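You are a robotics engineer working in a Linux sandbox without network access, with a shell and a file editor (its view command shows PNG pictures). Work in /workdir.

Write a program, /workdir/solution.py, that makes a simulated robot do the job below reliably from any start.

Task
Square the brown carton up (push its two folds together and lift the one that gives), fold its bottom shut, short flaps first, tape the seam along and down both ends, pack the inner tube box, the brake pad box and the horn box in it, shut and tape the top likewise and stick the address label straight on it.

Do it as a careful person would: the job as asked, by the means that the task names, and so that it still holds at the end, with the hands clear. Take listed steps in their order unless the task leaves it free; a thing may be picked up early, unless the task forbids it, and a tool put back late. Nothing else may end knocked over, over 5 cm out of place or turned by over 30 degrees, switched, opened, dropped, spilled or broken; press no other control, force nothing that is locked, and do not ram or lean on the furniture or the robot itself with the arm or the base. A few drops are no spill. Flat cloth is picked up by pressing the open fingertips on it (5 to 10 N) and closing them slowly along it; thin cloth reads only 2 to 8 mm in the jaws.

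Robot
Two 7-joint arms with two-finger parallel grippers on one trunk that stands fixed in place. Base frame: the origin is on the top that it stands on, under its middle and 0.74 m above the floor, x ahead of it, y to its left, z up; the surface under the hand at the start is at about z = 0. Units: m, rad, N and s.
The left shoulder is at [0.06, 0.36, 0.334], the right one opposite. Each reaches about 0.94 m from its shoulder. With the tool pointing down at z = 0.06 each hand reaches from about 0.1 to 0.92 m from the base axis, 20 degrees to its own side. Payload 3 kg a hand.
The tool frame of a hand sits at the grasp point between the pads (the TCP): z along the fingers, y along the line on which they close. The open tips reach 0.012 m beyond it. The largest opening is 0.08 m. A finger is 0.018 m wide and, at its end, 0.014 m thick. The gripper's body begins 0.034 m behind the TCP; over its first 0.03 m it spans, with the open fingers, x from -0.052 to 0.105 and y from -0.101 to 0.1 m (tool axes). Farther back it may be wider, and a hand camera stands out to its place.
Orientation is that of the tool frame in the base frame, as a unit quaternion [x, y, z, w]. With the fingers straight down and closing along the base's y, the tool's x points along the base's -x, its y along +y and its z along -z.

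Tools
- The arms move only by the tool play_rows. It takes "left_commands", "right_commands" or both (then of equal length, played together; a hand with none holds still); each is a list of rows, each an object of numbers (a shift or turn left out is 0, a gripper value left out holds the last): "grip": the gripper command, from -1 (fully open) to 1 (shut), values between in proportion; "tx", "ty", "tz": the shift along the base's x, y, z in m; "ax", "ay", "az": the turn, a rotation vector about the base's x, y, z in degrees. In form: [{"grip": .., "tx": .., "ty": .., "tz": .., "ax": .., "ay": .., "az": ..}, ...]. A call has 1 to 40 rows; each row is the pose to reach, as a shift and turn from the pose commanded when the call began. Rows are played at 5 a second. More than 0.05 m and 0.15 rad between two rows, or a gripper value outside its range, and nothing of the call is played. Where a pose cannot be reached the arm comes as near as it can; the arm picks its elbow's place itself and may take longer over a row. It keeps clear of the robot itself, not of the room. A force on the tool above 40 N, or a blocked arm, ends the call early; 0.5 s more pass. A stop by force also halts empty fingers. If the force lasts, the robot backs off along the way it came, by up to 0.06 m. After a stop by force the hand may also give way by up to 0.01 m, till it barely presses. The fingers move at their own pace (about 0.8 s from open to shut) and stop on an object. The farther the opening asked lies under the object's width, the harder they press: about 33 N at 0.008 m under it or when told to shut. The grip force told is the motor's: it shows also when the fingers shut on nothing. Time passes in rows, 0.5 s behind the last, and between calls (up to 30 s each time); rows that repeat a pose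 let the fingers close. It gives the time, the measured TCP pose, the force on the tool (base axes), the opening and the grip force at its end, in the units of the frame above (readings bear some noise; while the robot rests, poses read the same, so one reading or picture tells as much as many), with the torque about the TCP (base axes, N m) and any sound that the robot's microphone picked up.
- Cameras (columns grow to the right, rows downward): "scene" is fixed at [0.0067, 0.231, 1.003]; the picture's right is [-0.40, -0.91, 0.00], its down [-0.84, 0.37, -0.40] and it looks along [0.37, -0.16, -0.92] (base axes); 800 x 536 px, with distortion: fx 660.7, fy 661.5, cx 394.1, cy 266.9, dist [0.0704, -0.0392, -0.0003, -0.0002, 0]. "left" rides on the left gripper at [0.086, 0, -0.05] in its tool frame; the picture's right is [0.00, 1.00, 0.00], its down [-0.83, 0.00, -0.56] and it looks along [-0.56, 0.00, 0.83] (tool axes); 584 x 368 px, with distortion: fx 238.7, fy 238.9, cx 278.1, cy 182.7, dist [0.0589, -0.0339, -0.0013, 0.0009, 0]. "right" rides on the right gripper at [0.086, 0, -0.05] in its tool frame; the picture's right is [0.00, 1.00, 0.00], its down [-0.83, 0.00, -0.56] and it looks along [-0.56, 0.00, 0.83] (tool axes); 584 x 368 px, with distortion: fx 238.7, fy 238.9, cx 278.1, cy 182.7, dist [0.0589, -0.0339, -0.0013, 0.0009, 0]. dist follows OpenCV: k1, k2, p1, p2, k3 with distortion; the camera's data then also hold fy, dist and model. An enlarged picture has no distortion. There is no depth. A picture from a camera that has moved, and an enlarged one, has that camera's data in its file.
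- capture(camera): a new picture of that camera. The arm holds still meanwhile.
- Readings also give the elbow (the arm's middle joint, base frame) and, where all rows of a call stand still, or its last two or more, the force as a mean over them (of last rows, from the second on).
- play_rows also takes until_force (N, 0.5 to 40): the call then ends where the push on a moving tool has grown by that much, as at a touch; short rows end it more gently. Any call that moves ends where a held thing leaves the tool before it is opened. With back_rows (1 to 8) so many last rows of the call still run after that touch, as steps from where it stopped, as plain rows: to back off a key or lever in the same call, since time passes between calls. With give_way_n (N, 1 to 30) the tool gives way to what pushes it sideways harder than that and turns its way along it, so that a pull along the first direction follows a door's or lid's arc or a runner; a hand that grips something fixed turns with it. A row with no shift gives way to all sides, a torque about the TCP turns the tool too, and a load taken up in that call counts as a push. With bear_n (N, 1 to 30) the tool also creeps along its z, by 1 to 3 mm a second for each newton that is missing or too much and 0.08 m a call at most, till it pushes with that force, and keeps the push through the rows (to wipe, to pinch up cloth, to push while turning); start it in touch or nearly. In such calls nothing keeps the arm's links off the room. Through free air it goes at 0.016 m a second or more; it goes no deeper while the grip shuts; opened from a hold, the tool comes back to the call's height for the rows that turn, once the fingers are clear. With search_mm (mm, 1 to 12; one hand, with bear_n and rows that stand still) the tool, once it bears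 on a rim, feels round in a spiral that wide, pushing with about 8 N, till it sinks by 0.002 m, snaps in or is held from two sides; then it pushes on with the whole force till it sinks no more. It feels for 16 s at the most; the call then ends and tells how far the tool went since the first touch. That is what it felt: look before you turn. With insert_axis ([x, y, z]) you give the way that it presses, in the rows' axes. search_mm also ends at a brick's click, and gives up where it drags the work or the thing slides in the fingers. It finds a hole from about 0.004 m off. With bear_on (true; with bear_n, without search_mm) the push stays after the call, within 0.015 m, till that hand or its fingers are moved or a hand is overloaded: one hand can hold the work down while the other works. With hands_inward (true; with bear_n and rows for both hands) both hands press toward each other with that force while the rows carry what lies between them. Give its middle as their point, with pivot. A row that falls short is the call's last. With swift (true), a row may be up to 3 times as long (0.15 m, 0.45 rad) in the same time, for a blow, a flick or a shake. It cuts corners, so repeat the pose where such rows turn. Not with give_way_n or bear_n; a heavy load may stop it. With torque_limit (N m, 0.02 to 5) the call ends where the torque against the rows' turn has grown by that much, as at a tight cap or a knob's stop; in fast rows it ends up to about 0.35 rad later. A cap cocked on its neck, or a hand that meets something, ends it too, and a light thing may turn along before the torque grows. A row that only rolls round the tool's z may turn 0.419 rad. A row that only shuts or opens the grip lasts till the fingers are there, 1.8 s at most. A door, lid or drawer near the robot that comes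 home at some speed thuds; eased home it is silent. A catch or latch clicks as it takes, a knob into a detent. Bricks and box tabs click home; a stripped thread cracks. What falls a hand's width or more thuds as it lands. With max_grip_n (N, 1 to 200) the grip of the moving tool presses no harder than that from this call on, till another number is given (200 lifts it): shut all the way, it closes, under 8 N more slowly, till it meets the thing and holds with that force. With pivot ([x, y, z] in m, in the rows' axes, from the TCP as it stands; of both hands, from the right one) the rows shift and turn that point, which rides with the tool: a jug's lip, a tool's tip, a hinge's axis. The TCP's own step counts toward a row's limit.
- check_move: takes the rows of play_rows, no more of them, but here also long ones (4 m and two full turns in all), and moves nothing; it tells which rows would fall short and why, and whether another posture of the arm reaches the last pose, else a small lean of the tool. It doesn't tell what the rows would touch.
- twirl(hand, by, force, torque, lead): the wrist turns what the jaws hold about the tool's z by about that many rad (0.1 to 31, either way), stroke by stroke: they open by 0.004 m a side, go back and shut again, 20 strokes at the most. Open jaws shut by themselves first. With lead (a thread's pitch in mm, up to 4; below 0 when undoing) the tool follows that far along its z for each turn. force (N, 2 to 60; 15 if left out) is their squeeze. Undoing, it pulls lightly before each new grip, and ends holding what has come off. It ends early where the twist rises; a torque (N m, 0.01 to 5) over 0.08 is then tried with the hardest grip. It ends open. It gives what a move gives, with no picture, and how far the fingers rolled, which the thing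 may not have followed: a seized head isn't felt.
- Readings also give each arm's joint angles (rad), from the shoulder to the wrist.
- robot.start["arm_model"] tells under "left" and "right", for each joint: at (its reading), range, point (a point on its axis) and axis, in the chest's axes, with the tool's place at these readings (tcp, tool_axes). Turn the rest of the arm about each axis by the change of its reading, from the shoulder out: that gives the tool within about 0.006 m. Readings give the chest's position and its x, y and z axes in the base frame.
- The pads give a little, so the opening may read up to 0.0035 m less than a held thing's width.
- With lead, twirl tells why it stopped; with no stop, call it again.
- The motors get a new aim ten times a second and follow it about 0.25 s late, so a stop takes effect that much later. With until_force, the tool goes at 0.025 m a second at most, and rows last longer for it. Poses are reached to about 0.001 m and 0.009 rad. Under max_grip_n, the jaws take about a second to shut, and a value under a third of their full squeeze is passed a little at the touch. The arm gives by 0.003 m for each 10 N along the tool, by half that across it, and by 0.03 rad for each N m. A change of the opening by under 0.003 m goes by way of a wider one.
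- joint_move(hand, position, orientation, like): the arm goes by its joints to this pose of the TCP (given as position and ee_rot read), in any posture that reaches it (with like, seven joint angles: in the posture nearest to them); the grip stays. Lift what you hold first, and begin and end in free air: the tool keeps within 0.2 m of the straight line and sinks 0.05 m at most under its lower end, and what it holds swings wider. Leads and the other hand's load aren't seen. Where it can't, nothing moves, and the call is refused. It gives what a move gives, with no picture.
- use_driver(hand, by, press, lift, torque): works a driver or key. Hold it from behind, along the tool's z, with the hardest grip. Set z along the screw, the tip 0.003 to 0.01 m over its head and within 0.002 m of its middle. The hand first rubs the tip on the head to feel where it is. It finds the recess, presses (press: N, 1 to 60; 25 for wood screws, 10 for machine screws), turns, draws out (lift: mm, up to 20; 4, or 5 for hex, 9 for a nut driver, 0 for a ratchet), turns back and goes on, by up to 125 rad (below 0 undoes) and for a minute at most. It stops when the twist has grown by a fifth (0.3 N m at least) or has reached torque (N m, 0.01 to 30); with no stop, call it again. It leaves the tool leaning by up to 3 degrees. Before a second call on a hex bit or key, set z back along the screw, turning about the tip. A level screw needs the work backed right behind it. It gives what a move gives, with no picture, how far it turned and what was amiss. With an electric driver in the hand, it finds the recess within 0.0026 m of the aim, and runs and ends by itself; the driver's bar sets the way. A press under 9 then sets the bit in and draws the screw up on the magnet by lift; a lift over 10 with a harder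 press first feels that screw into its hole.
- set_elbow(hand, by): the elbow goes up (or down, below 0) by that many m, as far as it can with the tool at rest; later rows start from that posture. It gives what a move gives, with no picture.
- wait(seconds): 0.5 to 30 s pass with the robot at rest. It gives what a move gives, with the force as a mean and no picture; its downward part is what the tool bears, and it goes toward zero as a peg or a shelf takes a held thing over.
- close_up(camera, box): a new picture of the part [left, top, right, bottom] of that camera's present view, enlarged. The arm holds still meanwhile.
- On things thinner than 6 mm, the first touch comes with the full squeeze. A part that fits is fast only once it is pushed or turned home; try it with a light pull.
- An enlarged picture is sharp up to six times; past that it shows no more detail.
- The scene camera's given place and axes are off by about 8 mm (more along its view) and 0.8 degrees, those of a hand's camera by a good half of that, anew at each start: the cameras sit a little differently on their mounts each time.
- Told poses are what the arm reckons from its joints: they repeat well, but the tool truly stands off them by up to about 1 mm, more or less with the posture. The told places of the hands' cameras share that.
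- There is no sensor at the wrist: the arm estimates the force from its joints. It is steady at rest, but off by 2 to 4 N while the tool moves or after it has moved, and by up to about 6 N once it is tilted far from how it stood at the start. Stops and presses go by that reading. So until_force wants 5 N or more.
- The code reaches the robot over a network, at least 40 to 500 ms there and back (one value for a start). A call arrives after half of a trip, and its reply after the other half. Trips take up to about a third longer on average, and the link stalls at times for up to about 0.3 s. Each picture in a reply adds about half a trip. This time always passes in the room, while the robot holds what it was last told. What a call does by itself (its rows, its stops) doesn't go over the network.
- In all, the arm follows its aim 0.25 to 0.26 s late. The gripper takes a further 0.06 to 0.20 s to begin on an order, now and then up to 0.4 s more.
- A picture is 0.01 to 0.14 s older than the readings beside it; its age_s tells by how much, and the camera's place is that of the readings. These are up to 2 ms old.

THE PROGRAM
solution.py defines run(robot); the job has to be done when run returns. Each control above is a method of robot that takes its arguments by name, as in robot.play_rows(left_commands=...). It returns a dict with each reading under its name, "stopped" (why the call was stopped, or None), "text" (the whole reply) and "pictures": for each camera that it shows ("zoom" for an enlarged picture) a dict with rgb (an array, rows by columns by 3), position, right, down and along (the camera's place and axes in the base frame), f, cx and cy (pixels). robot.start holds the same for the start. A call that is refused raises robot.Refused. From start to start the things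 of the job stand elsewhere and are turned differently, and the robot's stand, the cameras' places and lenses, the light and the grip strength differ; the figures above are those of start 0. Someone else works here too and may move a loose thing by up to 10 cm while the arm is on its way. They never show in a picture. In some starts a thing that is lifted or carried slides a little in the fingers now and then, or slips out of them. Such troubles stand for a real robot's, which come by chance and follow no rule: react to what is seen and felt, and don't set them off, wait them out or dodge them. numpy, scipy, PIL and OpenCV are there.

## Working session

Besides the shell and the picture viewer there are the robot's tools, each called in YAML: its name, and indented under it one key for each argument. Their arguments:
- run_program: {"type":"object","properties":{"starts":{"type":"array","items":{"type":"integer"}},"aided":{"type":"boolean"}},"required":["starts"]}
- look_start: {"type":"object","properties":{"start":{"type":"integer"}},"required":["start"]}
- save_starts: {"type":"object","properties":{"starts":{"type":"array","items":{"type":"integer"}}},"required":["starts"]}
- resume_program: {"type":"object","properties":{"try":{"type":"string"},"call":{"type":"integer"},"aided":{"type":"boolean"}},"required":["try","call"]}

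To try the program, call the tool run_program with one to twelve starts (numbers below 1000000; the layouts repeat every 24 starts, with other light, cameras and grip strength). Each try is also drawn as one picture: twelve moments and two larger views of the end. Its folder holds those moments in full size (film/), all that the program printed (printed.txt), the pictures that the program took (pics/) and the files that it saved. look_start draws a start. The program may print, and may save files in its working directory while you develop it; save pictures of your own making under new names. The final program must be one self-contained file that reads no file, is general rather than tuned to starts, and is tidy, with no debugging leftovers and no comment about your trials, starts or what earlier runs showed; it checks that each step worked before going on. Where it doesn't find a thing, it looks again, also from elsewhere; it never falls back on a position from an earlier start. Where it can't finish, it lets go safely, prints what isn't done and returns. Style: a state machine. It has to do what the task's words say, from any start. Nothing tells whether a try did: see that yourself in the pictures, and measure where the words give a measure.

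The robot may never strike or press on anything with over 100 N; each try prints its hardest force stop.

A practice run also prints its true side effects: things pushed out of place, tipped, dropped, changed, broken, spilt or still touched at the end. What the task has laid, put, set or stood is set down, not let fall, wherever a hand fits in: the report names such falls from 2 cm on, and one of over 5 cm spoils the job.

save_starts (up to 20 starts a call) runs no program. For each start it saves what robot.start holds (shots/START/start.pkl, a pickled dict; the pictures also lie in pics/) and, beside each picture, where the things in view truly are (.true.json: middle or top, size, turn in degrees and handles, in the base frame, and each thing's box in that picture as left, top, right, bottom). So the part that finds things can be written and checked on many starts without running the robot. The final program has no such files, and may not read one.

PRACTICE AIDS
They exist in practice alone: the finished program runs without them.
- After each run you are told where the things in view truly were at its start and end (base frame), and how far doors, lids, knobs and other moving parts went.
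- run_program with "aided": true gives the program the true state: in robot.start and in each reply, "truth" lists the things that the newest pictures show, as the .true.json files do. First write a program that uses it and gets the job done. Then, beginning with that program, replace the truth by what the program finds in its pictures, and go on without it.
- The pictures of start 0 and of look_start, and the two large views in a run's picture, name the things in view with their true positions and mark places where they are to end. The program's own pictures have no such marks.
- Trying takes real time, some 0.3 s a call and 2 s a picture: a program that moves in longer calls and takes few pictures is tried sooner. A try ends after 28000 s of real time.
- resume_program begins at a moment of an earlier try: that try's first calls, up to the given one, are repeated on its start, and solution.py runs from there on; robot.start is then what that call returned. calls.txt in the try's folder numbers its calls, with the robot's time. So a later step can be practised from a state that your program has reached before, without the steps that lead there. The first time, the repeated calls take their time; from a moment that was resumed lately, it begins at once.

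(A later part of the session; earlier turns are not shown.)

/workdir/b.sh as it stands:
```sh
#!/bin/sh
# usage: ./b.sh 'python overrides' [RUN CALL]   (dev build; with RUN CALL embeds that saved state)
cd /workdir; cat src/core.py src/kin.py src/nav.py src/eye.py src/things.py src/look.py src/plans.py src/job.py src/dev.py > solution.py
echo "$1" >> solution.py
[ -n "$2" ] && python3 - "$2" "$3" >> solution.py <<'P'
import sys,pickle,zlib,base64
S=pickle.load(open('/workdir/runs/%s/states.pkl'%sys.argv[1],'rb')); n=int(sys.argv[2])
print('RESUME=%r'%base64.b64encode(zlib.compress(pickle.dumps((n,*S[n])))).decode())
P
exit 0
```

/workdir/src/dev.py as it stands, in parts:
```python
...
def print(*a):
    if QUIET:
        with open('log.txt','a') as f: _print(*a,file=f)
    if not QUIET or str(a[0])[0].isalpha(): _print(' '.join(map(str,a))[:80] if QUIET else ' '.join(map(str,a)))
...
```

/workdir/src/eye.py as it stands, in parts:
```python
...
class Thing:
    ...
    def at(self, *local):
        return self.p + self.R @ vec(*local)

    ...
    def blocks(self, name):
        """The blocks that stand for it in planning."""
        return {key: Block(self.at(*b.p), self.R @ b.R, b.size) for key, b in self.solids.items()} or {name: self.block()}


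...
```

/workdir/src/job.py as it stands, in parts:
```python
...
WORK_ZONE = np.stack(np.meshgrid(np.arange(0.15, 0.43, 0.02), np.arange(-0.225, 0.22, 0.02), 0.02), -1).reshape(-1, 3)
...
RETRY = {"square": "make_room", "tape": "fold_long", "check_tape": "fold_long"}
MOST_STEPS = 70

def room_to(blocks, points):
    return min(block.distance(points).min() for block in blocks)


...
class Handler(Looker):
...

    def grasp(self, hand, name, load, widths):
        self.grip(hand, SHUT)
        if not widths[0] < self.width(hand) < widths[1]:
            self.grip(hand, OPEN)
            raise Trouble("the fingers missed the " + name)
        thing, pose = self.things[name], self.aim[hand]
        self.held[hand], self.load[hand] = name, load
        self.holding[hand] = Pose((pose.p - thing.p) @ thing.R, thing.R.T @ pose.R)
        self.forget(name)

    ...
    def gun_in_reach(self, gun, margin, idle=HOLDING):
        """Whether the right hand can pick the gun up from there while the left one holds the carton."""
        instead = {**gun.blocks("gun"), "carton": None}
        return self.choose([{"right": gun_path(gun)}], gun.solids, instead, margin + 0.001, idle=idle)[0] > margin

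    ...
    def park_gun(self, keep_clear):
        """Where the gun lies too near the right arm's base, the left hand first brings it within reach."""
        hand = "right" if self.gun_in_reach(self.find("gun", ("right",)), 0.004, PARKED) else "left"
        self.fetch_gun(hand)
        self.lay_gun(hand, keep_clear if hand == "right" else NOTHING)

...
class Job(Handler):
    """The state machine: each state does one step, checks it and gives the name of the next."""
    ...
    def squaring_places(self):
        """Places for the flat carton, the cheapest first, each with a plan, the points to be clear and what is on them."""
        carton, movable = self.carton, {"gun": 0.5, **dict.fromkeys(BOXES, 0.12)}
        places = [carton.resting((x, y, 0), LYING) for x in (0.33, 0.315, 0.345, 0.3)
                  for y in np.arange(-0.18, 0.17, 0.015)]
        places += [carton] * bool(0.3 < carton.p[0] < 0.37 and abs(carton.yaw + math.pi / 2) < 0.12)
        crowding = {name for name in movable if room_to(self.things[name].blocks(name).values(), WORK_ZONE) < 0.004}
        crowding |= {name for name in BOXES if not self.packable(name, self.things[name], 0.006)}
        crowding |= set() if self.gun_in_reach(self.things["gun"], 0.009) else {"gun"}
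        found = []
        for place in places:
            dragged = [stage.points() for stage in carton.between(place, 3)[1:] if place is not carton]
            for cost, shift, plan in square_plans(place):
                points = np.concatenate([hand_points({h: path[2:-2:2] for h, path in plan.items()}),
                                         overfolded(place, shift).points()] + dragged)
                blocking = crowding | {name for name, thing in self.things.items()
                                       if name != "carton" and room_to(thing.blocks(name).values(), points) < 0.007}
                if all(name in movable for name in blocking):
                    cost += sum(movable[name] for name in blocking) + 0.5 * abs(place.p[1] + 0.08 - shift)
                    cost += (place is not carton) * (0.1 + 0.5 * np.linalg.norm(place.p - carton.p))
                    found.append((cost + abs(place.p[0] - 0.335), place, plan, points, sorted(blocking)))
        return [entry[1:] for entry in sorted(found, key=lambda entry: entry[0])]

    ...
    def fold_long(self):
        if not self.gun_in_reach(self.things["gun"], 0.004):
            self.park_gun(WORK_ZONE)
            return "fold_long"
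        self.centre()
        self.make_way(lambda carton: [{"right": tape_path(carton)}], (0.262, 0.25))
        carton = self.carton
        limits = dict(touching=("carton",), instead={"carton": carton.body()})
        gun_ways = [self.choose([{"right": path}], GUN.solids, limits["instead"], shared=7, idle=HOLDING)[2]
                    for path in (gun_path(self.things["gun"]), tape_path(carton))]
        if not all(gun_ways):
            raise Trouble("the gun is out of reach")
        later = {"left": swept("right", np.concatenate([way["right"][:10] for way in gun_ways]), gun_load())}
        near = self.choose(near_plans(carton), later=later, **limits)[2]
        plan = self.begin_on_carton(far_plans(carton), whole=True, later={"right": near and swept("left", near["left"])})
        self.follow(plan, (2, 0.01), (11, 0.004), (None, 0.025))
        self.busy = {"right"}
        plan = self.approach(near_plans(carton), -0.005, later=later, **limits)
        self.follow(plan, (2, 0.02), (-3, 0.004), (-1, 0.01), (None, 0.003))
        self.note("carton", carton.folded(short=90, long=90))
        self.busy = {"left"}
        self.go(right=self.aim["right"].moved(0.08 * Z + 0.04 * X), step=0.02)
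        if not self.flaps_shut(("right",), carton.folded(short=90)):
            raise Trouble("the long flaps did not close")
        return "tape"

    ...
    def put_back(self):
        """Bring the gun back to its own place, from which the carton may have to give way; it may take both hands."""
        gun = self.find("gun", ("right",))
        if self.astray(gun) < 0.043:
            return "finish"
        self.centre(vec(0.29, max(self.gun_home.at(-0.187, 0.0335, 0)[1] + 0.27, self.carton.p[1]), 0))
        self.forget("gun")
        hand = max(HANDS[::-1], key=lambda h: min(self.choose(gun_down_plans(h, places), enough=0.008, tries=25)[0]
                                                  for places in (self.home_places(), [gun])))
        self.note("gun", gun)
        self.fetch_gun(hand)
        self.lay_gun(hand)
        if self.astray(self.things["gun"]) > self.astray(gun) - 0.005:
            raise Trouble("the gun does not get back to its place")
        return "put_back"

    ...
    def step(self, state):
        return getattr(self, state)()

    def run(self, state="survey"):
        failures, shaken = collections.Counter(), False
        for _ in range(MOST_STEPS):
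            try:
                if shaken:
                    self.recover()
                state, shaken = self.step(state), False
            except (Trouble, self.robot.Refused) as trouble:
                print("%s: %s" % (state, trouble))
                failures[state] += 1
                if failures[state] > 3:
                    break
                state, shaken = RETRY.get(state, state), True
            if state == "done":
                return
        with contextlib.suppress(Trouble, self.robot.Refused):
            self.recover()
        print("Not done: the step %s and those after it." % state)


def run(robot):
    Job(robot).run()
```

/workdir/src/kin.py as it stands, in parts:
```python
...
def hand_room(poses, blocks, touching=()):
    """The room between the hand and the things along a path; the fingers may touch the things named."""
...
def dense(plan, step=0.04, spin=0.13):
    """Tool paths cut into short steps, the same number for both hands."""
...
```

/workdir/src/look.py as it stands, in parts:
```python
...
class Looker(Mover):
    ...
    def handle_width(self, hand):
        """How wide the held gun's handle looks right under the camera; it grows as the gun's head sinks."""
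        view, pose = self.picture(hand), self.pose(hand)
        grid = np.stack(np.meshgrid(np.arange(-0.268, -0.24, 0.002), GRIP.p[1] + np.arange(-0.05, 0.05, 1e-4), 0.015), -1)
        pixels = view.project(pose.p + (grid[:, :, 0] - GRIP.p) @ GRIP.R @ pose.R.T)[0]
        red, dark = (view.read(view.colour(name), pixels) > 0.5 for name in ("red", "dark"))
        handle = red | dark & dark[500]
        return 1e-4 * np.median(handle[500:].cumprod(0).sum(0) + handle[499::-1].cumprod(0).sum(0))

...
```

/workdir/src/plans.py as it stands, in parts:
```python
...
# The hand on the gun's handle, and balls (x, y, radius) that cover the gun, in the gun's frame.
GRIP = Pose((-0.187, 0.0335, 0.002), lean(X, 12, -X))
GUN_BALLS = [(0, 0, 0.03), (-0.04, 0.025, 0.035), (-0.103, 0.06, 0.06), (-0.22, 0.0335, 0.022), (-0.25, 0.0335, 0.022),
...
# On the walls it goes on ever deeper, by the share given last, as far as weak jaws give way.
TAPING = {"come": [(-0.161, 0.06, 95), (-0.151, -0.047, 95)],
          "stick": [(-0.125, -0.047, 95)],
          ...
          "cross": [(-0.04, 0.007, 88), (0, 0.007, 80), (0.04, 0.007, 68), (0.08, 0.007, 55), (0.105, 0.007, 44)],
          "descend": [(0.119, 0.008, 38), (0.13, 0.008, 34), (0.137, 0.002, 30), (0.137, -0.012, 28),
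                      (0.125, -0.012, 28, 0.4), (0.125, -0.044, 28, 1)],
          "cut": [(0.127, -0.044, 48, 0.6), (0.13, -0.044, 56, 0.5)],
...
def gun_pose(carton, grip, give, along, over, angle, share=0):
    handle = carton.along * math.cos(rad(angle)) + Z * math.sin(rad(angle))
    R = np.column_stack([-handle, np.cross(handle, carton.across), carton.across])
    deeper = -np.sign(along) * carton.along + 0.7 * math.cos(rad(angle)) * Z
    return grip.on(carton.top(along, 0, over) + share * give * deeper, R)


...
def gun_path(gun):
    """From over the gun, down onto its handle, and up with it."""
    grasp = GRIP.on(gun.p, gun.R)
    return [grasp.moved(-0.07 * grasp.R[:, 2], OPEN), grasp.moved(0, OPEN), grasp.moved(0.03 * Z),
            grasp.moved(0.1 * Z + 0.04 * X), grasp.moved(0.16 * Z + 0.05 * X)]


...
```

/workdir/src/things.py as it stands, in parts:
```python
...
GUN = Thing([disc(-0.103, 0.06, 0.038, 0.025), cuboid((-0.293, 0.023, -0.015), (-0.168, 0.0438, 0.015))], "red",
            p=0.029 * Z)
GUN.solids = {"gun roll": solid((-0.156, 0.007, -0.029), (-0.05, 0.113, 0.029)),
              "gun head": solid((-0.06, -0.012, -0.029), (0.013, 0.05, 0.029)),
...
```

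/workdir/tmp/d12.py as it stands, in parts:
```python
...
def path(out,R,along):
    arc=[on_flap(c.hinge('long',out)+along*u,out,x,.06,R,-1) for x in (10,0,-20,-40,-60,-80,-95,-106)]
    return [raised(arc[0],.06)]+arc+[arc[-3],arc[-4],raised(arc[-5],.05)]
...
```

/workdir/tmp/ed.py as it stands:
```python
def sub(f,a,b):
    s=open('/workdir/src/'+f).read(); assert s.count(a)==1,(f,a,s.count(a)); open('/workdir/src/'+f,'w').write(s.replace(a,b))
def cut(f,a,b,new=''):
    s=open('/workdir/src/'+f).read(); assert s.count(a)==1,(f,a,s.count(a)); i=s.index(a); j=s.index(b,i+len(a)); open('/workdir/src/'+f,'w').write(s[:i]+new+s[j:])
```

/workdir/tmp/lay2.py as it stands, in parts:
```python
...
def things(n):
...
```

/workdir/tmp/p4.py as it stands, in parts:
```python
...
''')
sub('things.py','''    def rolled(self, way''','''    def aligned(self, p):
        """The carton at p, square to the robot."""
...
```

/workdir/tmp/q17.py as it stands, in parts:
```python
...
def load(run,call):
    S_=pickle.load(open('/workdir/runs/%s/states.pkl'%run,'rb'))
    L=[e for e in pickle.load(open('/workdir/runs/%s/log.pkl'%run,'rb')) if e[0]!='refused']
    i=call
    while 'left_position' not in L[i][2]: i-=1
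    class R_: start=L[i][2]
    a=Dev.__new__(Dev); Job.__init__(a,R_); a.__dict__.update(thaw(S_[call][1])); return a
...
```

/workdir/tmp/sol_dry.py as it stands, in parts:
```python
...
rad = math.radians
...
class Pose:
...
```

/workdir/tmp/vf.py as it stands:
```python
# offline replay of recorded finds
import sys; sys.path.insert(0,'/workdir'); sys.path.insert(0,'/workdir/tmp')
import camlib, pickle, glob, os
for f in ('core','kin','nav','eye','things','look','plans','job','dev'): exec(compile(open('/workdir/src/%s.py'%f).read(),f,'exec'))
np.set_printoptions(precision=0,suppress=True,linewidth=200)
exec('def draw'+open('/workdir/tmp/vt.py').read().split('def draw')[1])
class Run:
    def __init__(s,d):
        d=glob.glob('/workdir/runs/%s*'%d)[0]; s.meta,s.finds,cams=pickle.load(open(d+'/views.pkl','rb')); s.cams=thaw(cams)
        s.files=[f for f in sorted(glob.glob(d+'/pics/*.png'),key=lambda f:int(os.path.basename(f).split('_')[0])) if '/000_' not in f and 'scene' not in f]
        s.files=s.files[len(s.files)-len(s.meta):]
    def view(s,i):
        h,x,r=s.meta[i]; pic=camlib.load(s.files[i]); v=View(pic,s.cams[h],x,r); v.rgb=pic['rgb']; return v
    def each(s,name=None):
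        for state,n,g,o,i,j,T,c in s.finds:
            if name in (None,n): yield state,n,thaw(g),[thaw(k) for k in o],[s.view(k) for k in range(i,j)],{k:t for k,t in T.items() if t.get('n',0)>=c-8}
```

```bash
cd /workdir/tmp; cat > p72.py <<'P'
from ed import *
sub('plans.py','GRIP = Pose((-0.187,','GRIP = Pose((-0.176,')
cut('plans.py','TAPING = {"come"','          "press"','''TAPING = {"come": [(-0.161, 0.06, 88), (-0.151, -0.047, 79)],
          "stick": [(-0.125, -0.047, 79)],
          "climb": [(-0.123, -0.042, 79), (-0.123, -0.008, 79, 0.7)],
          "round": [(-0.133, 0.002, 81), (-0.127, 0.018, 86), (-0.107, 0.018, 92)],
''')
sub('plans.py','''(0.13, 0.008, 34), (0.137, 0.002, 30), (0.137, -0.012, 28),
                      (0.125, -0.012, 28, 0.4), (0.125, -0.044, 28, 1)]''','''(0.13, 0.008, 31), (0.137, 0.002, 23), (0.137, -0.012, 18),
                      (0.126, -0.012, 18, 0.3), (0.126, -0.044, 18, 0.6)]''')
sub('plans.py','+ 0.7 * math.cos(rad(angle)) * Z','+ max(0, 1.5 - angle / 40) * Z')
sub('look.py','np.arange(-0.268, -0.24, 0.002), GRIP.p[1] + np.arange(-0.05, 0.05, 1e-4), 0.015), -1)','np.arange(-0.081, -0.053, 0.002), np.arange(-0.05, 0.05, 1e-4), 0.013), -1)')
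sub('look.py','(grid[:, :, 0] - GRIP.p) @','grid[:, :, 0] @')
sub('job.py','self.gun_home.at(-0.187, 0.0335, 0)','self.gun_home.at(*GRIP.p)')
P
python3 p72.py; cd ..; grep -n "0.187" src/*.py; ./b.sh 'STOP="lay_down";LOUD=("tape",);ONCE=True' 061_start15 215
```

```text
(no output)
```

resume_program:
  try: "061_start15"
  call: 215
  aided: true

```text
start 15: the program ran to its end; ended at 548 s after 50 calls; force stops 0; side effects: pc gun is still touched; picture: runs/064_start15/film.png
truly, at the start (base frame, m): brown carton middle [0.258, 0.088, 0.002], turned -107.0 degrees; inner tube box middle [0.245, 0.332, 0.025], turned -42.0 degrees; brown carton inside top [0.215, 0.101, 0.084], turned -107.0 degrees; brake pad box middle [0.288, 0.524, 0.015], turned 43.0 degrees; horn box middle [0.398, 0.324, 0.023], turned -157.0 degrees; address label middle [0.508, 0.294, 0.075], turned -98.0 degrees; carton leaflet middle [0.624, -0.065, 0.133], turned -93.0 degrees; label feeder middle [0.533, 0.29, 0.038], turned -98.0 degrees; brown carton left top flap middle [0.352, 0.095, 0.008], turned to 0.0 degrees (shut 90.0, open 0.0); brown carton front top flap middle [0.345, 0.061, 0.002], turned to 0.0 degrees (shut 90.0, open 0.0); brown carton left wall middle [0.268, 0.121, 0.008], turned to 2.0 degrees (shut 90.0, open 0.0); brown carton back top flap middle [0.297, -0.092, 0.011], turned to 0.0 degrees (shut 90.0, open 0.0)
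truly, at the end (base frame, m): brown carton middle [0.185, 0.005, 0.132], turned -88.0 degrees; inner tube box middle [0.32, 0.426, 0.025], turned 45.0 degrees; brown carton inside top [0.267, 0.008, 0.176], turned -88.0 degrees; brake pad box middle [0.288, 0.524, 0.015], turned 43.0 degrees; horn box middle [0.398, 0.324, 0.023], turned -157.0 degrees; address label middle [0.508, 0.294, 0.075], turned -98.0 degrees; red tape gun middle [0.275, -0.211, 0.356], turned 91.0 degrees; brown carton left bottom flap middle [0.263, 0.081, 0.178], turned to 90.0 degrees (shut 90.0, open 0.0); brown carton front bottom flap middle [0.226, 0.006, 0.182], turned to 90.2 degrees (shut 90.0, open 0.0); brown carton back bottom flap middle [0.308, 0.004, 0.182], turned to 90.2 degrees (shut 90.0, open 0.0); brown carton left wall middle [0.263, 0.122, 0.132], turned to 87.9 degrees (shut 90.0, open 0.0); brown carton right bottom flap middle [0.271, -0.071, 0.178], turned to 90.0 degrees (shut 90.0, open 0.0); brown carton back wall middle [0.349, 0.005, 0.132], turned to 92.1 degrees (shut 90.0, open 0.0); brown carton right wall middle [0.271, -0.112, 0.132], turned to 87.9 degrees (shut 90.0, open 0.0); brown carton left top flap middle [0.263, 0.122, 0.044], turned to 0.0 degrees (shut 90.0, open 0.0); brown carton front top flap middle [0.186, 0.005, 0.04], turned to 1.0 degrees (shut 90.0, open 0.0)
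truly, parts that move: brown carton left top flap turns from 90 (shut) to 0 (open) degrees: 0 at the start, 0 to 0 on the way, 0 at the end; brown carton front top flap turns from 90 (shut) to 0 (open) degrees: 0 at the start, 0 to 1 on the way, 1 at the end; brown carton left wall turns from 90 (shut) to 0 (open) degrees: 2 at the start, 2 to 87.9 on the way, 87.9 at the end; brown carton back top flap turns from 90 (shut) to 0 (open) degrees: 0 at the start, 0 to 2.1 on the way, 1.9 at the end; brown carton right bottom flap turns from 90 (shut) to 0 (open) degrees: 90 at the start, 90 to 90 on the way, 90 at the end; brown carton back bottom flap turns from 90 (shut) to 0 (open) degrees: 90.3 at the start, 90.2 to 90.3 on the way, 90.2 at the end; brown carton front bottom flap turns from 90 (shut) to 0 (open) degrees: 90.3 at the start, 90.2 to 90.3 on the way, 90.2 at the end; brown carton right wall turns from 90 (shut) to 0 (open) degrees: 87.9 at the start, 87.9 to 87.9 on the way, 87.9 at the end
215 tape: gun err(-2.9,0.8,-0) m0.88 [#0 6 |r joints 19@3/9 at gun roll 2] 
    r[ 0 -1 0] c[267 5 131] 2 a88 [90 90 90 90]  r-gun w22.0 hw20.6(x3.0 z-0.1 a0.0) 
    r[-2 1 -5] c[267 5 131] 2 a88 [90 90 90 90]  
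    r[-1 0 -5] c[267 5 131] 2 a88 [90 90 90 90]  hw20.7(x2.1 z0.6 a1.2) [#0 25] hw24.0(x2.2 z1.6 a7.9) [#0 25] 
    r[ 0 1 -5] c[267 5 131] 2 a88 [90 90 90 90]  hw24.1(x2.8 z1.6 a7.6) 
    r[ 1 1 -6] c[267 5 131] 2 a88 [90 90 90 90]  
    r[-1 4 -4] c[267 5 131] 2 a88 [90 90 90 90]  
    r[-2 5 -5] c[267 5 131] 2 a88 [90 90 90 90]  
    r[-1 4 -5] c[267 5 131] 2 a88 [90 90 90 90]  
    r[-1 5 -4] c[267 5 131] 2 a88 [90 90 90 90] rip 
    r[-1 2 -5] c[267 5 131] 2 a88 [90 90 90 90] rip 
    r[ 0 3 11] c[267 5 131] 2 a88 [90 90 90 90] rip 
    r[ 0 3 11] c[267 5 131] 2 a88 [90 90 90 90] rip 
    r[-1 1 -1] c[267 5 131] 2 a88 [90 90 90 90] rip, rip, rip, rip,  [#1 25] 
    l[ 1 -1 1] c[267 5 131] 2 a88 [90 90 90 90]  
    r[-1 -4 -3] c[267 5 131] 2 a88 [90 90 90 90] rip 
    r[-1 -0 -6] c[267 5 131] 2 a88 [90 90 90 90]  
    r[-1 -7 4] c[267 5 131] 2 a88 [90 90 90 90]  
    r[-0 -0 -5] c[267 5 131] 2 a88 [90 90 90 90] snap
tape: there is no free place for the gun
CRASH RuntimeError('no recovery')
```

```bash
cd /workdir/tmp; cat > p73.py <<'P'
from ed import *
sub('things.py','(-0.05, 0.113, 0.029)','(-0.05, 0.113, 0.025)')
P
python3 p73.py; python3 - <<'P'
from q17 import *
g=GUN
print(hand_room(dense({'right':gun_path(g)})['right'],g.blocks('gun'),g.solids))
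P
sed -n 100,188p ../src/kin.py
```

```text
{'hand at table': np.float64(0.060098784608594205), 'hand at gun roll': np.float64(0.006098784608594199), 'hand at gun head': np.float64(0.0561243855257506), 'hand at gun handle': np.float64(0.015112003733138963)}
    2: [(0, 0, 0.09, 0.07), (0, 0, 0.16, 0.062), (0, 0, 0.22, 0.062), (0.04, 0, 0.28, 0.07),
        (CRANK, 0.055, UPPER, 0.06), (CRANK, -0.055, UPPER, 0.06)],
    3: [(-0.05, 0, 0.04, 0.068), (-CRANK, 0, 0.11, 0.06), (-CRANK, 0, 0.17, 0.058)],
    4: [(0, 0.05, -0.16, 0.04), (0, 0.075, -0.11, 0.038), (0, 0.08, -0.06, 0.04), (0, 0.07, 0, 0.055)],
    5: [(0, 0, 0, 0.052), (0.045, 0, 0, 0.05), (WRIST, 0, 0.04, 0.047), (WRIST, 0, -0.02, 0.047),
        (WRIST, 0, -0.07, 0.047)],
    6: [(0, y, z, 0.025) for y in (-0.082, -0.04, 0, 0.04, 0.082) for z in (-0.055, -0.09)]
    + [(0.092, 0, -0.067, 0.025), (0.055, 0, -0.085, 0.012), (-0.04, 0, -0.064, 0.024),
       (-0.06, 0.06, -0.125, 0.022), (-0.06, -0.06, -0.125, 0.022)],
}
FINGER_BALLS = [(0, y, 0, 0.014) for y in (-0.047, 0, 0.047)]
POLE = np.array([(0.018 - 0.2 * z, 0, z, 0.022) for z in np.arange(0.09, 1.0, 0.035)]
                + [(x, 0, 0.06, 0.045) for x in (-0.05, 0, 0.05)])

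# The circle (x, y, radius), from the right shoulder, in which the robot does not put that elbow.
BEHIND = vec(-0.36, 0.17, 0.235)


def balls(hand, q, load=()):
    """Centres (..., n, 3), radii and link numbers of an arm's balls; those of a load count as link 7."""
    L, centres, radii, owner = links(q), [], [], []
    for k, group in list(BALLS.items()) + ([(7, load)] if len(load) else []):
        b = np.array(group, float)
        if hand == "left" and k == 7:
            b[:, 1] *= -1
        o, R = L[min(k, 6)] if k >= 0 else (L[0][0], np.eye(3))
        centres.append(o[..., None, :] + b[:, :3] @ R.swapaxes(-1, -2))
        radii.append(b[:, 3])
        owner.append(np.full(len(b), k))
    centres = np.concatenate(centres, -2)
    if hand == "left":
        centres = centres @ MIRROR
    return centres + SHOULDER[hand], np.concatenate(radii), np.concatenate(owner)


def ball_gap(a, ra, b, rb):
    square = (a * a).sum(-1)[..., None] + (b * b).sum(-1)[..., None, :] - 2 * a @ b.swapaxes(-1, -2)
    return (np.sqrt(np.maximum(square, 0)) - ra[:, None] - rb).min((-1, -2))


class Block:
    """A box in the room: its middle, its axes and its size."""

    def __init__(self, p, R, size):
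        self.p, self.R, self.size = np.array(p, float), np.array(R, float), np.array(size, float)

    def at(self, *local):
        return self.p + self.R @ vec(*local)

    def distance(self, points):
        d = np.abs((points - self.p) @ self.R) - self.size / 2
        return np.linalg.norm(np.maximum(d, 0), axis=-1) + np.minimum(d.max(-1), 0)


def _skin(lo, hi, spacing=0.02):
    grid = np.stack(np.meshgrid(*[np.linspace(a, b, 2 + int((b - a) / spacing)) for a, b in zip(lo, hi)]), -1)
    grid = grid.reshape(-1, 3)
    return grid[((grid == lo) | (grid == hi)).any(1)]


HAND_PARTS = np.array([((-0.02, -0.103, -0.112), (0.02, 0.103, -0.034)),
                       ((-0.052, -0.018, -0.083), (-0.02, 0.018, -0.045)),
                       ((0.075, -0.018, -0.085), (0.11, 0.018, -0.05))])
HAND_SKIN = np.concatenate([_skin(lo, hi) for lo, hi in HAND_PARTS])
FINGER_SKIN = _skin((-0.009, 0, -0.03), (0.009, 0.014, 0.012))


def hand_room(poses, blocks, touching=()):
    """The room between the hand and the things along a path; the fingers may touch the things named."""
    body = np.array([q.p + HAND_SKIN @ q.R.T for q in poses])
    fingers = []
    for q in poses:
        finger = FINGER_SKIN + Y * (0.04 if q.grip is None else 0.02 * (1 - q.grip))
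        fingers.append(q.p + np.concatenate([finger, finger @ MIRROR]) @ q.R.T)
    whole = np.concatenate([body, fingers], 1)
    room = {"hand at table": body[..., 2].min()}
    for name, block in blocks.items():
        room["hand at " + name] = block.distance(body if name in touching else whole).min()
    return room


def hands_apart(plan):
    """The least room between the two hands' bodies at the waypoints of a plan."""
    if len(plan) < 2:
        return 1.0
    points = np.array([(a.p + HAND_SKIN @ a.R.T - b.p) @ b.R for a, b in zip(*plan.values())])
    return min(Block((lo + hi) / 2, np.eye(3), hi - lo).distance(points).min() for lo, hi in HAND_PARTS)
```

```bash
cd /workdir; python3 - <<'P'
import pickle,glob,numpy as np,os
np.set_printoptions(precision=0,suppress=True)
for d in sorted(glob.glob('runs/0[56]*_*')):
    if not os.path.exists(d+'/log.pkl'): continue
    L=[e for e in pickle.load(open(d+'/log.pkl','rb')) if e[0]!='refused']; out=''; carries=0; tot=0
    for h in ('left','right'):
        t0=None; pw=None
        for i,(n,k,r) in enumerate(L):
            if h+'_width' not in r: continue
            w,g=r[h+'_width'],r[h+'_grip_force']
            if w>.015 and g>15:
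                if t0 is None: t0=r['clock']; carries+=1
                pw=w; pp=r[h+'_position']; pc=r['clock']
            elif t0 is not None:
                tot+=r['clock']-t0
                if w<.008: out+='\n   %s call %d w%.0f after %.0f-%.0fs %s %s->%s %s'%(h,i,pw*1e3,pc-t0,r['clock']-t0,n,np.array(pp)*1e3,np.array(r[h+'_position'])*1e3,r.get('heard',''))
                t0=None
    if carries: print(d[5:],'carries',carries,'%.0fs'%tot,out)
P
```

```text
050_start12 carries 1 2s 
   left call 48 w46 after 0-2s play_rows [226. 379.  27.]->[276. 385. 128.] 
050_start3 carries 2 21s 
051_start21 carries 1 11s 
051_start3 carries 2 21s 
051_start7 carries 5 123s 
053_start7 carries 1 0s 
054_start7 carries 1 36s 
   right call 28 w22 after 34-36s play_rows [265. 173. 304.]->[264. 202. 320.] snap
055_start7 carries 1 0s 
056_start0 carries 3 30s 
056_start12 carries 4 41s 
   right call 90 w22 after 1-3s play_rows [ 294. -437.   31.]->[ 294. -438.   61.] 
056_start16 carries 6 161s 
056_start3 carries 2 21s 
057_start0 carries 6 132s 
057_start12 carries 4 39s 
   right call 258 w22 after 5-8s joint_move [ 344. -473.  131.]->[ 449. -435.  226.] thud
057_start21 carries 1 10s 
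057_start3 carries 7 178s 
057_start5 carries 5 129s 
058_start0 carries 4 31s 
058_start12 carries 9 282s 
   left call 402 w51 after 0-2s play_rows [521. 421.  46.]->[521. 420. 147.] 
058_start21 carries 1 10s 
058_start3 carries 7 243s 
058_start4 carries 7 237s 
058_start5 carries 11 460s 
060_start0 carries 8 245s 
060_start1 carries 10 318s 
   left call 548 w55 after 0-2s play_rows [367. 389.  42.]->[366. 390. 135.] 
060_start12 carries 9 290s 
   left call 47 w46 after 0-2s play_rows [226. 379.  27.]->[254. 383. 106.] 
060_start2 carries 10 347s 
   right call 605 w22 after 3-4s play_rows [ 327. -350.   61.]->[ 368. -350.  132.] 
060_start21 carries 8 261s 
060_start4 carries 8 268s 
060_start5 carries 13 338s 
060_start6 carries 7 231s 
061_start10 carries 7 278s 
061_start11 carries 4 128s 
061_start13 carries 9 302s 
061_start14 carries 6 232s 
061_start15 carries 6 238s 
061_start17 carries 6 200s 
   right call 593 w22 after 10-12s joint_move [360. 225. 359.]->[279. 204. 350.] thud
061_start18 carries 7 280s 
061_start5 carries 8 393s 
061_start6 carries 7 416s 
061_start7 carries 5 37s 
   left call 126 w51 after 2-8s joint_move [236. 220. 147.]->[420. 475. 148.] thud
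   left call 214 w55 after 2-5s joint_move [392. 324. 142.]->[520. 375. 143.] thud
   right call 171 w22 after 4-6s play_rows [ 278. -422.   61.]->[ 325. -422.  170.] 
061_start8 carries 11 439s 
   right call 721 w22 after 70-71s joint_move [ 274. -261.  310.]->[ 353. -327.  370.] thud
061_start9 carries 9 261s 
   right call 419 w51 after 2-4s joint_move [ 650. -399.  147.]->[ 604. -526.  313.] thud
   right call 627 w22 after 1-2s play_rows [ 342. -400.   31.]->[ 343. -400.   61.] 
062_start6 carries 1 97s 
063_start15 carries 1 91s 
064_start15 carries 1 0s 
```

```bash
cd /workdir; grep -n -B2 -A3 "did not close" runs/061_start8/log.txt runs/061_start17/log.txt | cut -c1-260; grep -n -B2 -A3 "missed\|seems" runs/061_start8/log.txt | cut -c1-300;  cat runs/061_start*/printed.txt runs/060_start*/printed.txt | cut -c1-60 | sort | uniq -c | sort -rn | grep -v END
```

```text
runs/061_start8/log.txt-26-580 fold_short: [#8 14 apart 77 arms 23 |l joints 20@7/22 |r joints 14@2/22] (273,-3,-2 a88 m0.92) err(-1.3,1.1,0.7,-0.0 a-0) fl[ 64 -62 59 -62]/[ 66 -61 66 -60]
runs/061_start8/log.txt-27-600 fold_long: [#0 25] [#0 25] (274,-4,-1 a87 m0.93) err(0.2,0.8,0.7,0.0 a-1) fl[ 90 -65 88 92]/[ 90 -61 90 90]
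runs/061_start8/log.txt:28:fold_long: the long flaps did not close
runs/061_start8/log.txt-29- (274,-4,-1 a88 m0.89) err(0.2,1.0,0.7,0.1 a-0) fl[ 89 -61 91 48]/[ 85 -61 89 47]
runs/061_start8/log.txt-30-646 fold_long: [#0 25] [#0 25] (274,-4,-0 a87 m0.92) err(0.9,0.8,0.7,0.1 a-0) fl[90 90 88 92]/[90 90 90 90]
runs/061_start8/log.txt-31-676 tape: gun err(-1.4,0.0,0) m0.90 [#0 15 |r joints 17@3/9 at gun roll 5] r-gun w22.0 hw20.6(x2.5 z0.2 a0.1) hw20.7(x2.4 z0.4 a-0.0) [#0 25] hw20.7(x2.1 z-0.1 a0.7) [#1 25]
--
runs/061_start17/log.txt-7-155 fold_short: [#2 25] (270,0,-1 a89 m0.88) err(-0.2,0.2,0.8,-0.5 a1) fl[ 75 -59 70 -60]/[ 72 -60 71 -60]
runs/061_start17/log.txt-8-173 fold_long: [#0 25] [#0 25] (268,1,3 a88 m0.92) err(-0.5,-0.5,0.6,0.0 a0) fl[ 90 90 83 -61]/[ 90 90 90 -60]
runs/061_start17/log.txt:9:fold_long: the long flaps did not close
runs/061_start17/log.txt-10- (267,3,2 a88 m0.89) err(0.3,0.0,0.8,-0.1 a0) fl[ 86 49 76 -59]/[ 89 48 85 -60]
runs/061_start17/log.txt-11-223 fold_long: [#0 25] [#0 25] (267,2,2 a88 m0.92) err(-0.7,-0.7,1.1,-0.2 a0) fl[90 90 88 90]/[90 90 90 90]
runs/061_start17/log.txt-12-251 tape: gun err(-2.2,-0.7,0) m0.89 [#0 15 |r self 22@3/9 at gun roll 5] r-gun w22.0 hw21.0(x2.3 z-0.2 a0.0) hw20.9(x2.3 z-0.7 a0.5) [#0 25] hw22.1(x2.4 z-0.4 a3.3) [#1 25] put[ 35. -31.]
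17-405 pack: inner err(0.0,1.3,1) m0.75 [#0 15] l-inne w50.5 [#0 25] put[28.  5.] (272,-4,-2 a88 m0.92) err(0.2,1.0,0.7,0.1 a-0) fl[-70 -61 -67 -59]/[-71 -61 -67 -60]
18-440 pack: brake err(0.7,3.2,0) m0.89 [#2 12 |l joints 12@2/5] l-brak w45.6 [#0 25]
19:pack: the carton seems to have moved
20- (273,-5,-2 a88 m0.94) err(0.6,0.7,0.7,0.0 a-0) fl[-70 -59 -66 -60]/[-71 -61 -67 -60] put[29. 48.]
21-480 pack: brake err(-1.4,1.0,1) m0.82 [#2 15] l-brak w45.6 [#0 25] put[28. -1.] (272,-4,-2 a88 m0.91) err(0.0,1.1,0.7,0.1 a-0) fl[-70 -61 -67 -59]/[-71 -61 -67 -60]
22-516 pack: horn  err(0.5,-3.7,4) m0.48 [#1 15] r-horn
23:pack: the fingers missed the horn box
24- (272,-5,-1 a88 m0.92) err(0.1,0.9,0.7,0.1 a-0) fl[-70 -61 -67 -59]/[-71 -61 -67 -60]
25-544 pack: horn  err(0.8,-1.1,-1) m0.64 [#1 15] r-horn w54.7 [#0 25] put[26. -6.] (272,-5,-1 a88 m0.91) err(0.1,0.9,0.7,0.1 a-0) fl[-70 -61 -67 -59]/[-71 -61 -67 -60]
26-580 fold_short: [#8 14 apart 77 arms 23 |l joints 20@7/22 |r joints 14@2/22] (273,-3,-2 a88 m0.92) err(-1.3,1.1,0.7,-0.0 a-0) fl[ 64 -62 59 -62]/[ 66 -61 66 -60]
      8 check_tape: the tape does not cover the seam and both ends
      7 tape: the gun has turned in the fingers
      4 spread_long: it is out of reach
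      4 put_back: the gun is not back in its place
      3 fold_long: the gun is not to be seen
      2 tape: the gun has slipped out
      2 make_room: stopped (left hand): the held thing left the tool
      2 fold_long: the long flaps did not close
      2 Not done: the step tape and those after it.
      2 Not done: the step check_tape and those after it.
      1 tape: the tape was not cut
      1 tape: the tape did not take hold
      1 tape: stopped in row 2 (right hand): the held thing left the
      1 tape: stopped (right hand): the held thing left the tool; th
      1 pack: the fingers missed the horn box
      1 pack: the carton seems to have moved
      1 pack: stopped in row 9 (left hand): the force on the tool pa
      1 pack: stopped in row 8 (right hand): the force on the tool c
      1 pack: stopped in row 6 (left hand): the held thing left the 
      1 pack: stopped (right hand): the held thing left the tool; th
      1 make_room: the inner tube box has slipped out
      1 make_room: stopped in row 9 (right hand): the held thing lef
      1 make_room: stopped in row 8 (left hand): the force on the to
      1 make_room: stopped in row 7 (left hand): the held thing left
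      1 lay_down: the carton seems to have moved
      1 fold_long: stopped (right hand): the force on the tool passe
      1 Not done: the step spread_long and those after it.
      1 Not done: the step put_back and those after it.
      1 Not done: the step make_room and those after it.
      1 Not done: the step fold_long and those after it.
      1  (368,-62,-5 a2 m0.82) err(1.9,-1.3,1.3,-1.1 a0) brake err(3
      1  (303,-60,1 a2 m0.94) err(-0.0,-0.1,0.4,-0.2 a-0) inner err(
      1  (290,38,0 a88 m0.90) err(0.7,0.1,0.7,-0.0 a-0) fl[91 85 93 
      1  (290,38,0 a88 m0.87) err(0.8,0.2,0.7,-0.0 a-0) fl[91 85 93 
      1  (290,38,0 a88 m0.87) err(0.4,0.1,0.7,0.0 a-0) fl[91 85 92 8
      1  (290,38,0 a88 m0.85) err(0.8,0.0,0.7,-0.0 a-0) fl[91 85 93 
      1  (278,-1,-1 a88 m0.83) err(1.5,-1.7,0.7,-0.1 a0) fl[-71 -61 
      1  (277,-8,-1 a88 m0.85) err(0.7,0.4,0.7,-0.1 a0) fl[88 91 89 
      1  (276,8,-3 a90 m0.85) err(0.3,0.3,0.8,-0.2 a0) fl[88 50 85 8
      1  (276,0,1 a87 m0.91) err(1.1,0.5,0.7,-0.1 a-0) fl[90 88 89 8
      1  (276,-7,-1 a88 m0.93) err(0.7,0.9,0.7,-0.0 a-0) fl[-71 -61 
      1  (276,-3,0 a88 m0.87) err(0.9,0.4,0.7,-0.2 a0) fl[88 91 90 4
      1  (275,7,-2 a90 m0.90) err(0.8,0.6,0.8,-0.2 a0) fl[89 50 83 4
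      1  (271,6,-1 a89 m0.86) err(-0.0,0.8,0.8,-0.1 a0) fl[89 50 87 
      1  (269,5,1 a88 m0.86) err(-0.0,0.1,0.8,-0.1 a0) fl[89 49 87 8
```

```bash
cd /workdir/tmp; cat > p74.py <<'P'
from ed import *
sub('job.py','MOST_STEPS = 70','MOST_STEPS, MOST_FAILURES = 90, 5')
sub('job.py','''                state, shaken = self.step(state), False
''','''                failures[state], state, shaken = 0, self.step(state), False
''')
sub('job.py','if failures[state] > 3:','if failures[state] >= MOST_FAILURES:')
sub('job.py','''        if not self.gun_in_reach(self.things["gun"], 0.004):
            self.park_gun(WORK_ZONE)''','''        if self.crowds("gun") or not self.gun_in_reach(self.things["gun"], 0.004):
            self.park_gun(WORK_ZONE)''')
sub('job.py','''{name for name in movable if room_to(self.things[name].blocks(name).values(), WORK_ZONE) < 0.004}''','''{name for name in movable if self.crowds(name)}''')
sub('job.py','''    def grasp(self, hand''','''    def crowds(self, name):
        return room_to(self.things[name].blocks(name).values(), WORK_ZONE) < 0.004

    def grasp(self, hand''')
sub('dev.py','''def run(robot):
    L=Logged''','''def run(robot):
    if 'truth' not in robot.start: return Job(robot).run()
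    L=Logged''')
P
python3 p74.py; cd ..; grep -n "truth" tmp/dry.py | head -3; ./b.sh 'QUIET=True'
```

```text
18:        s.start['truth']=list(T.values())
```

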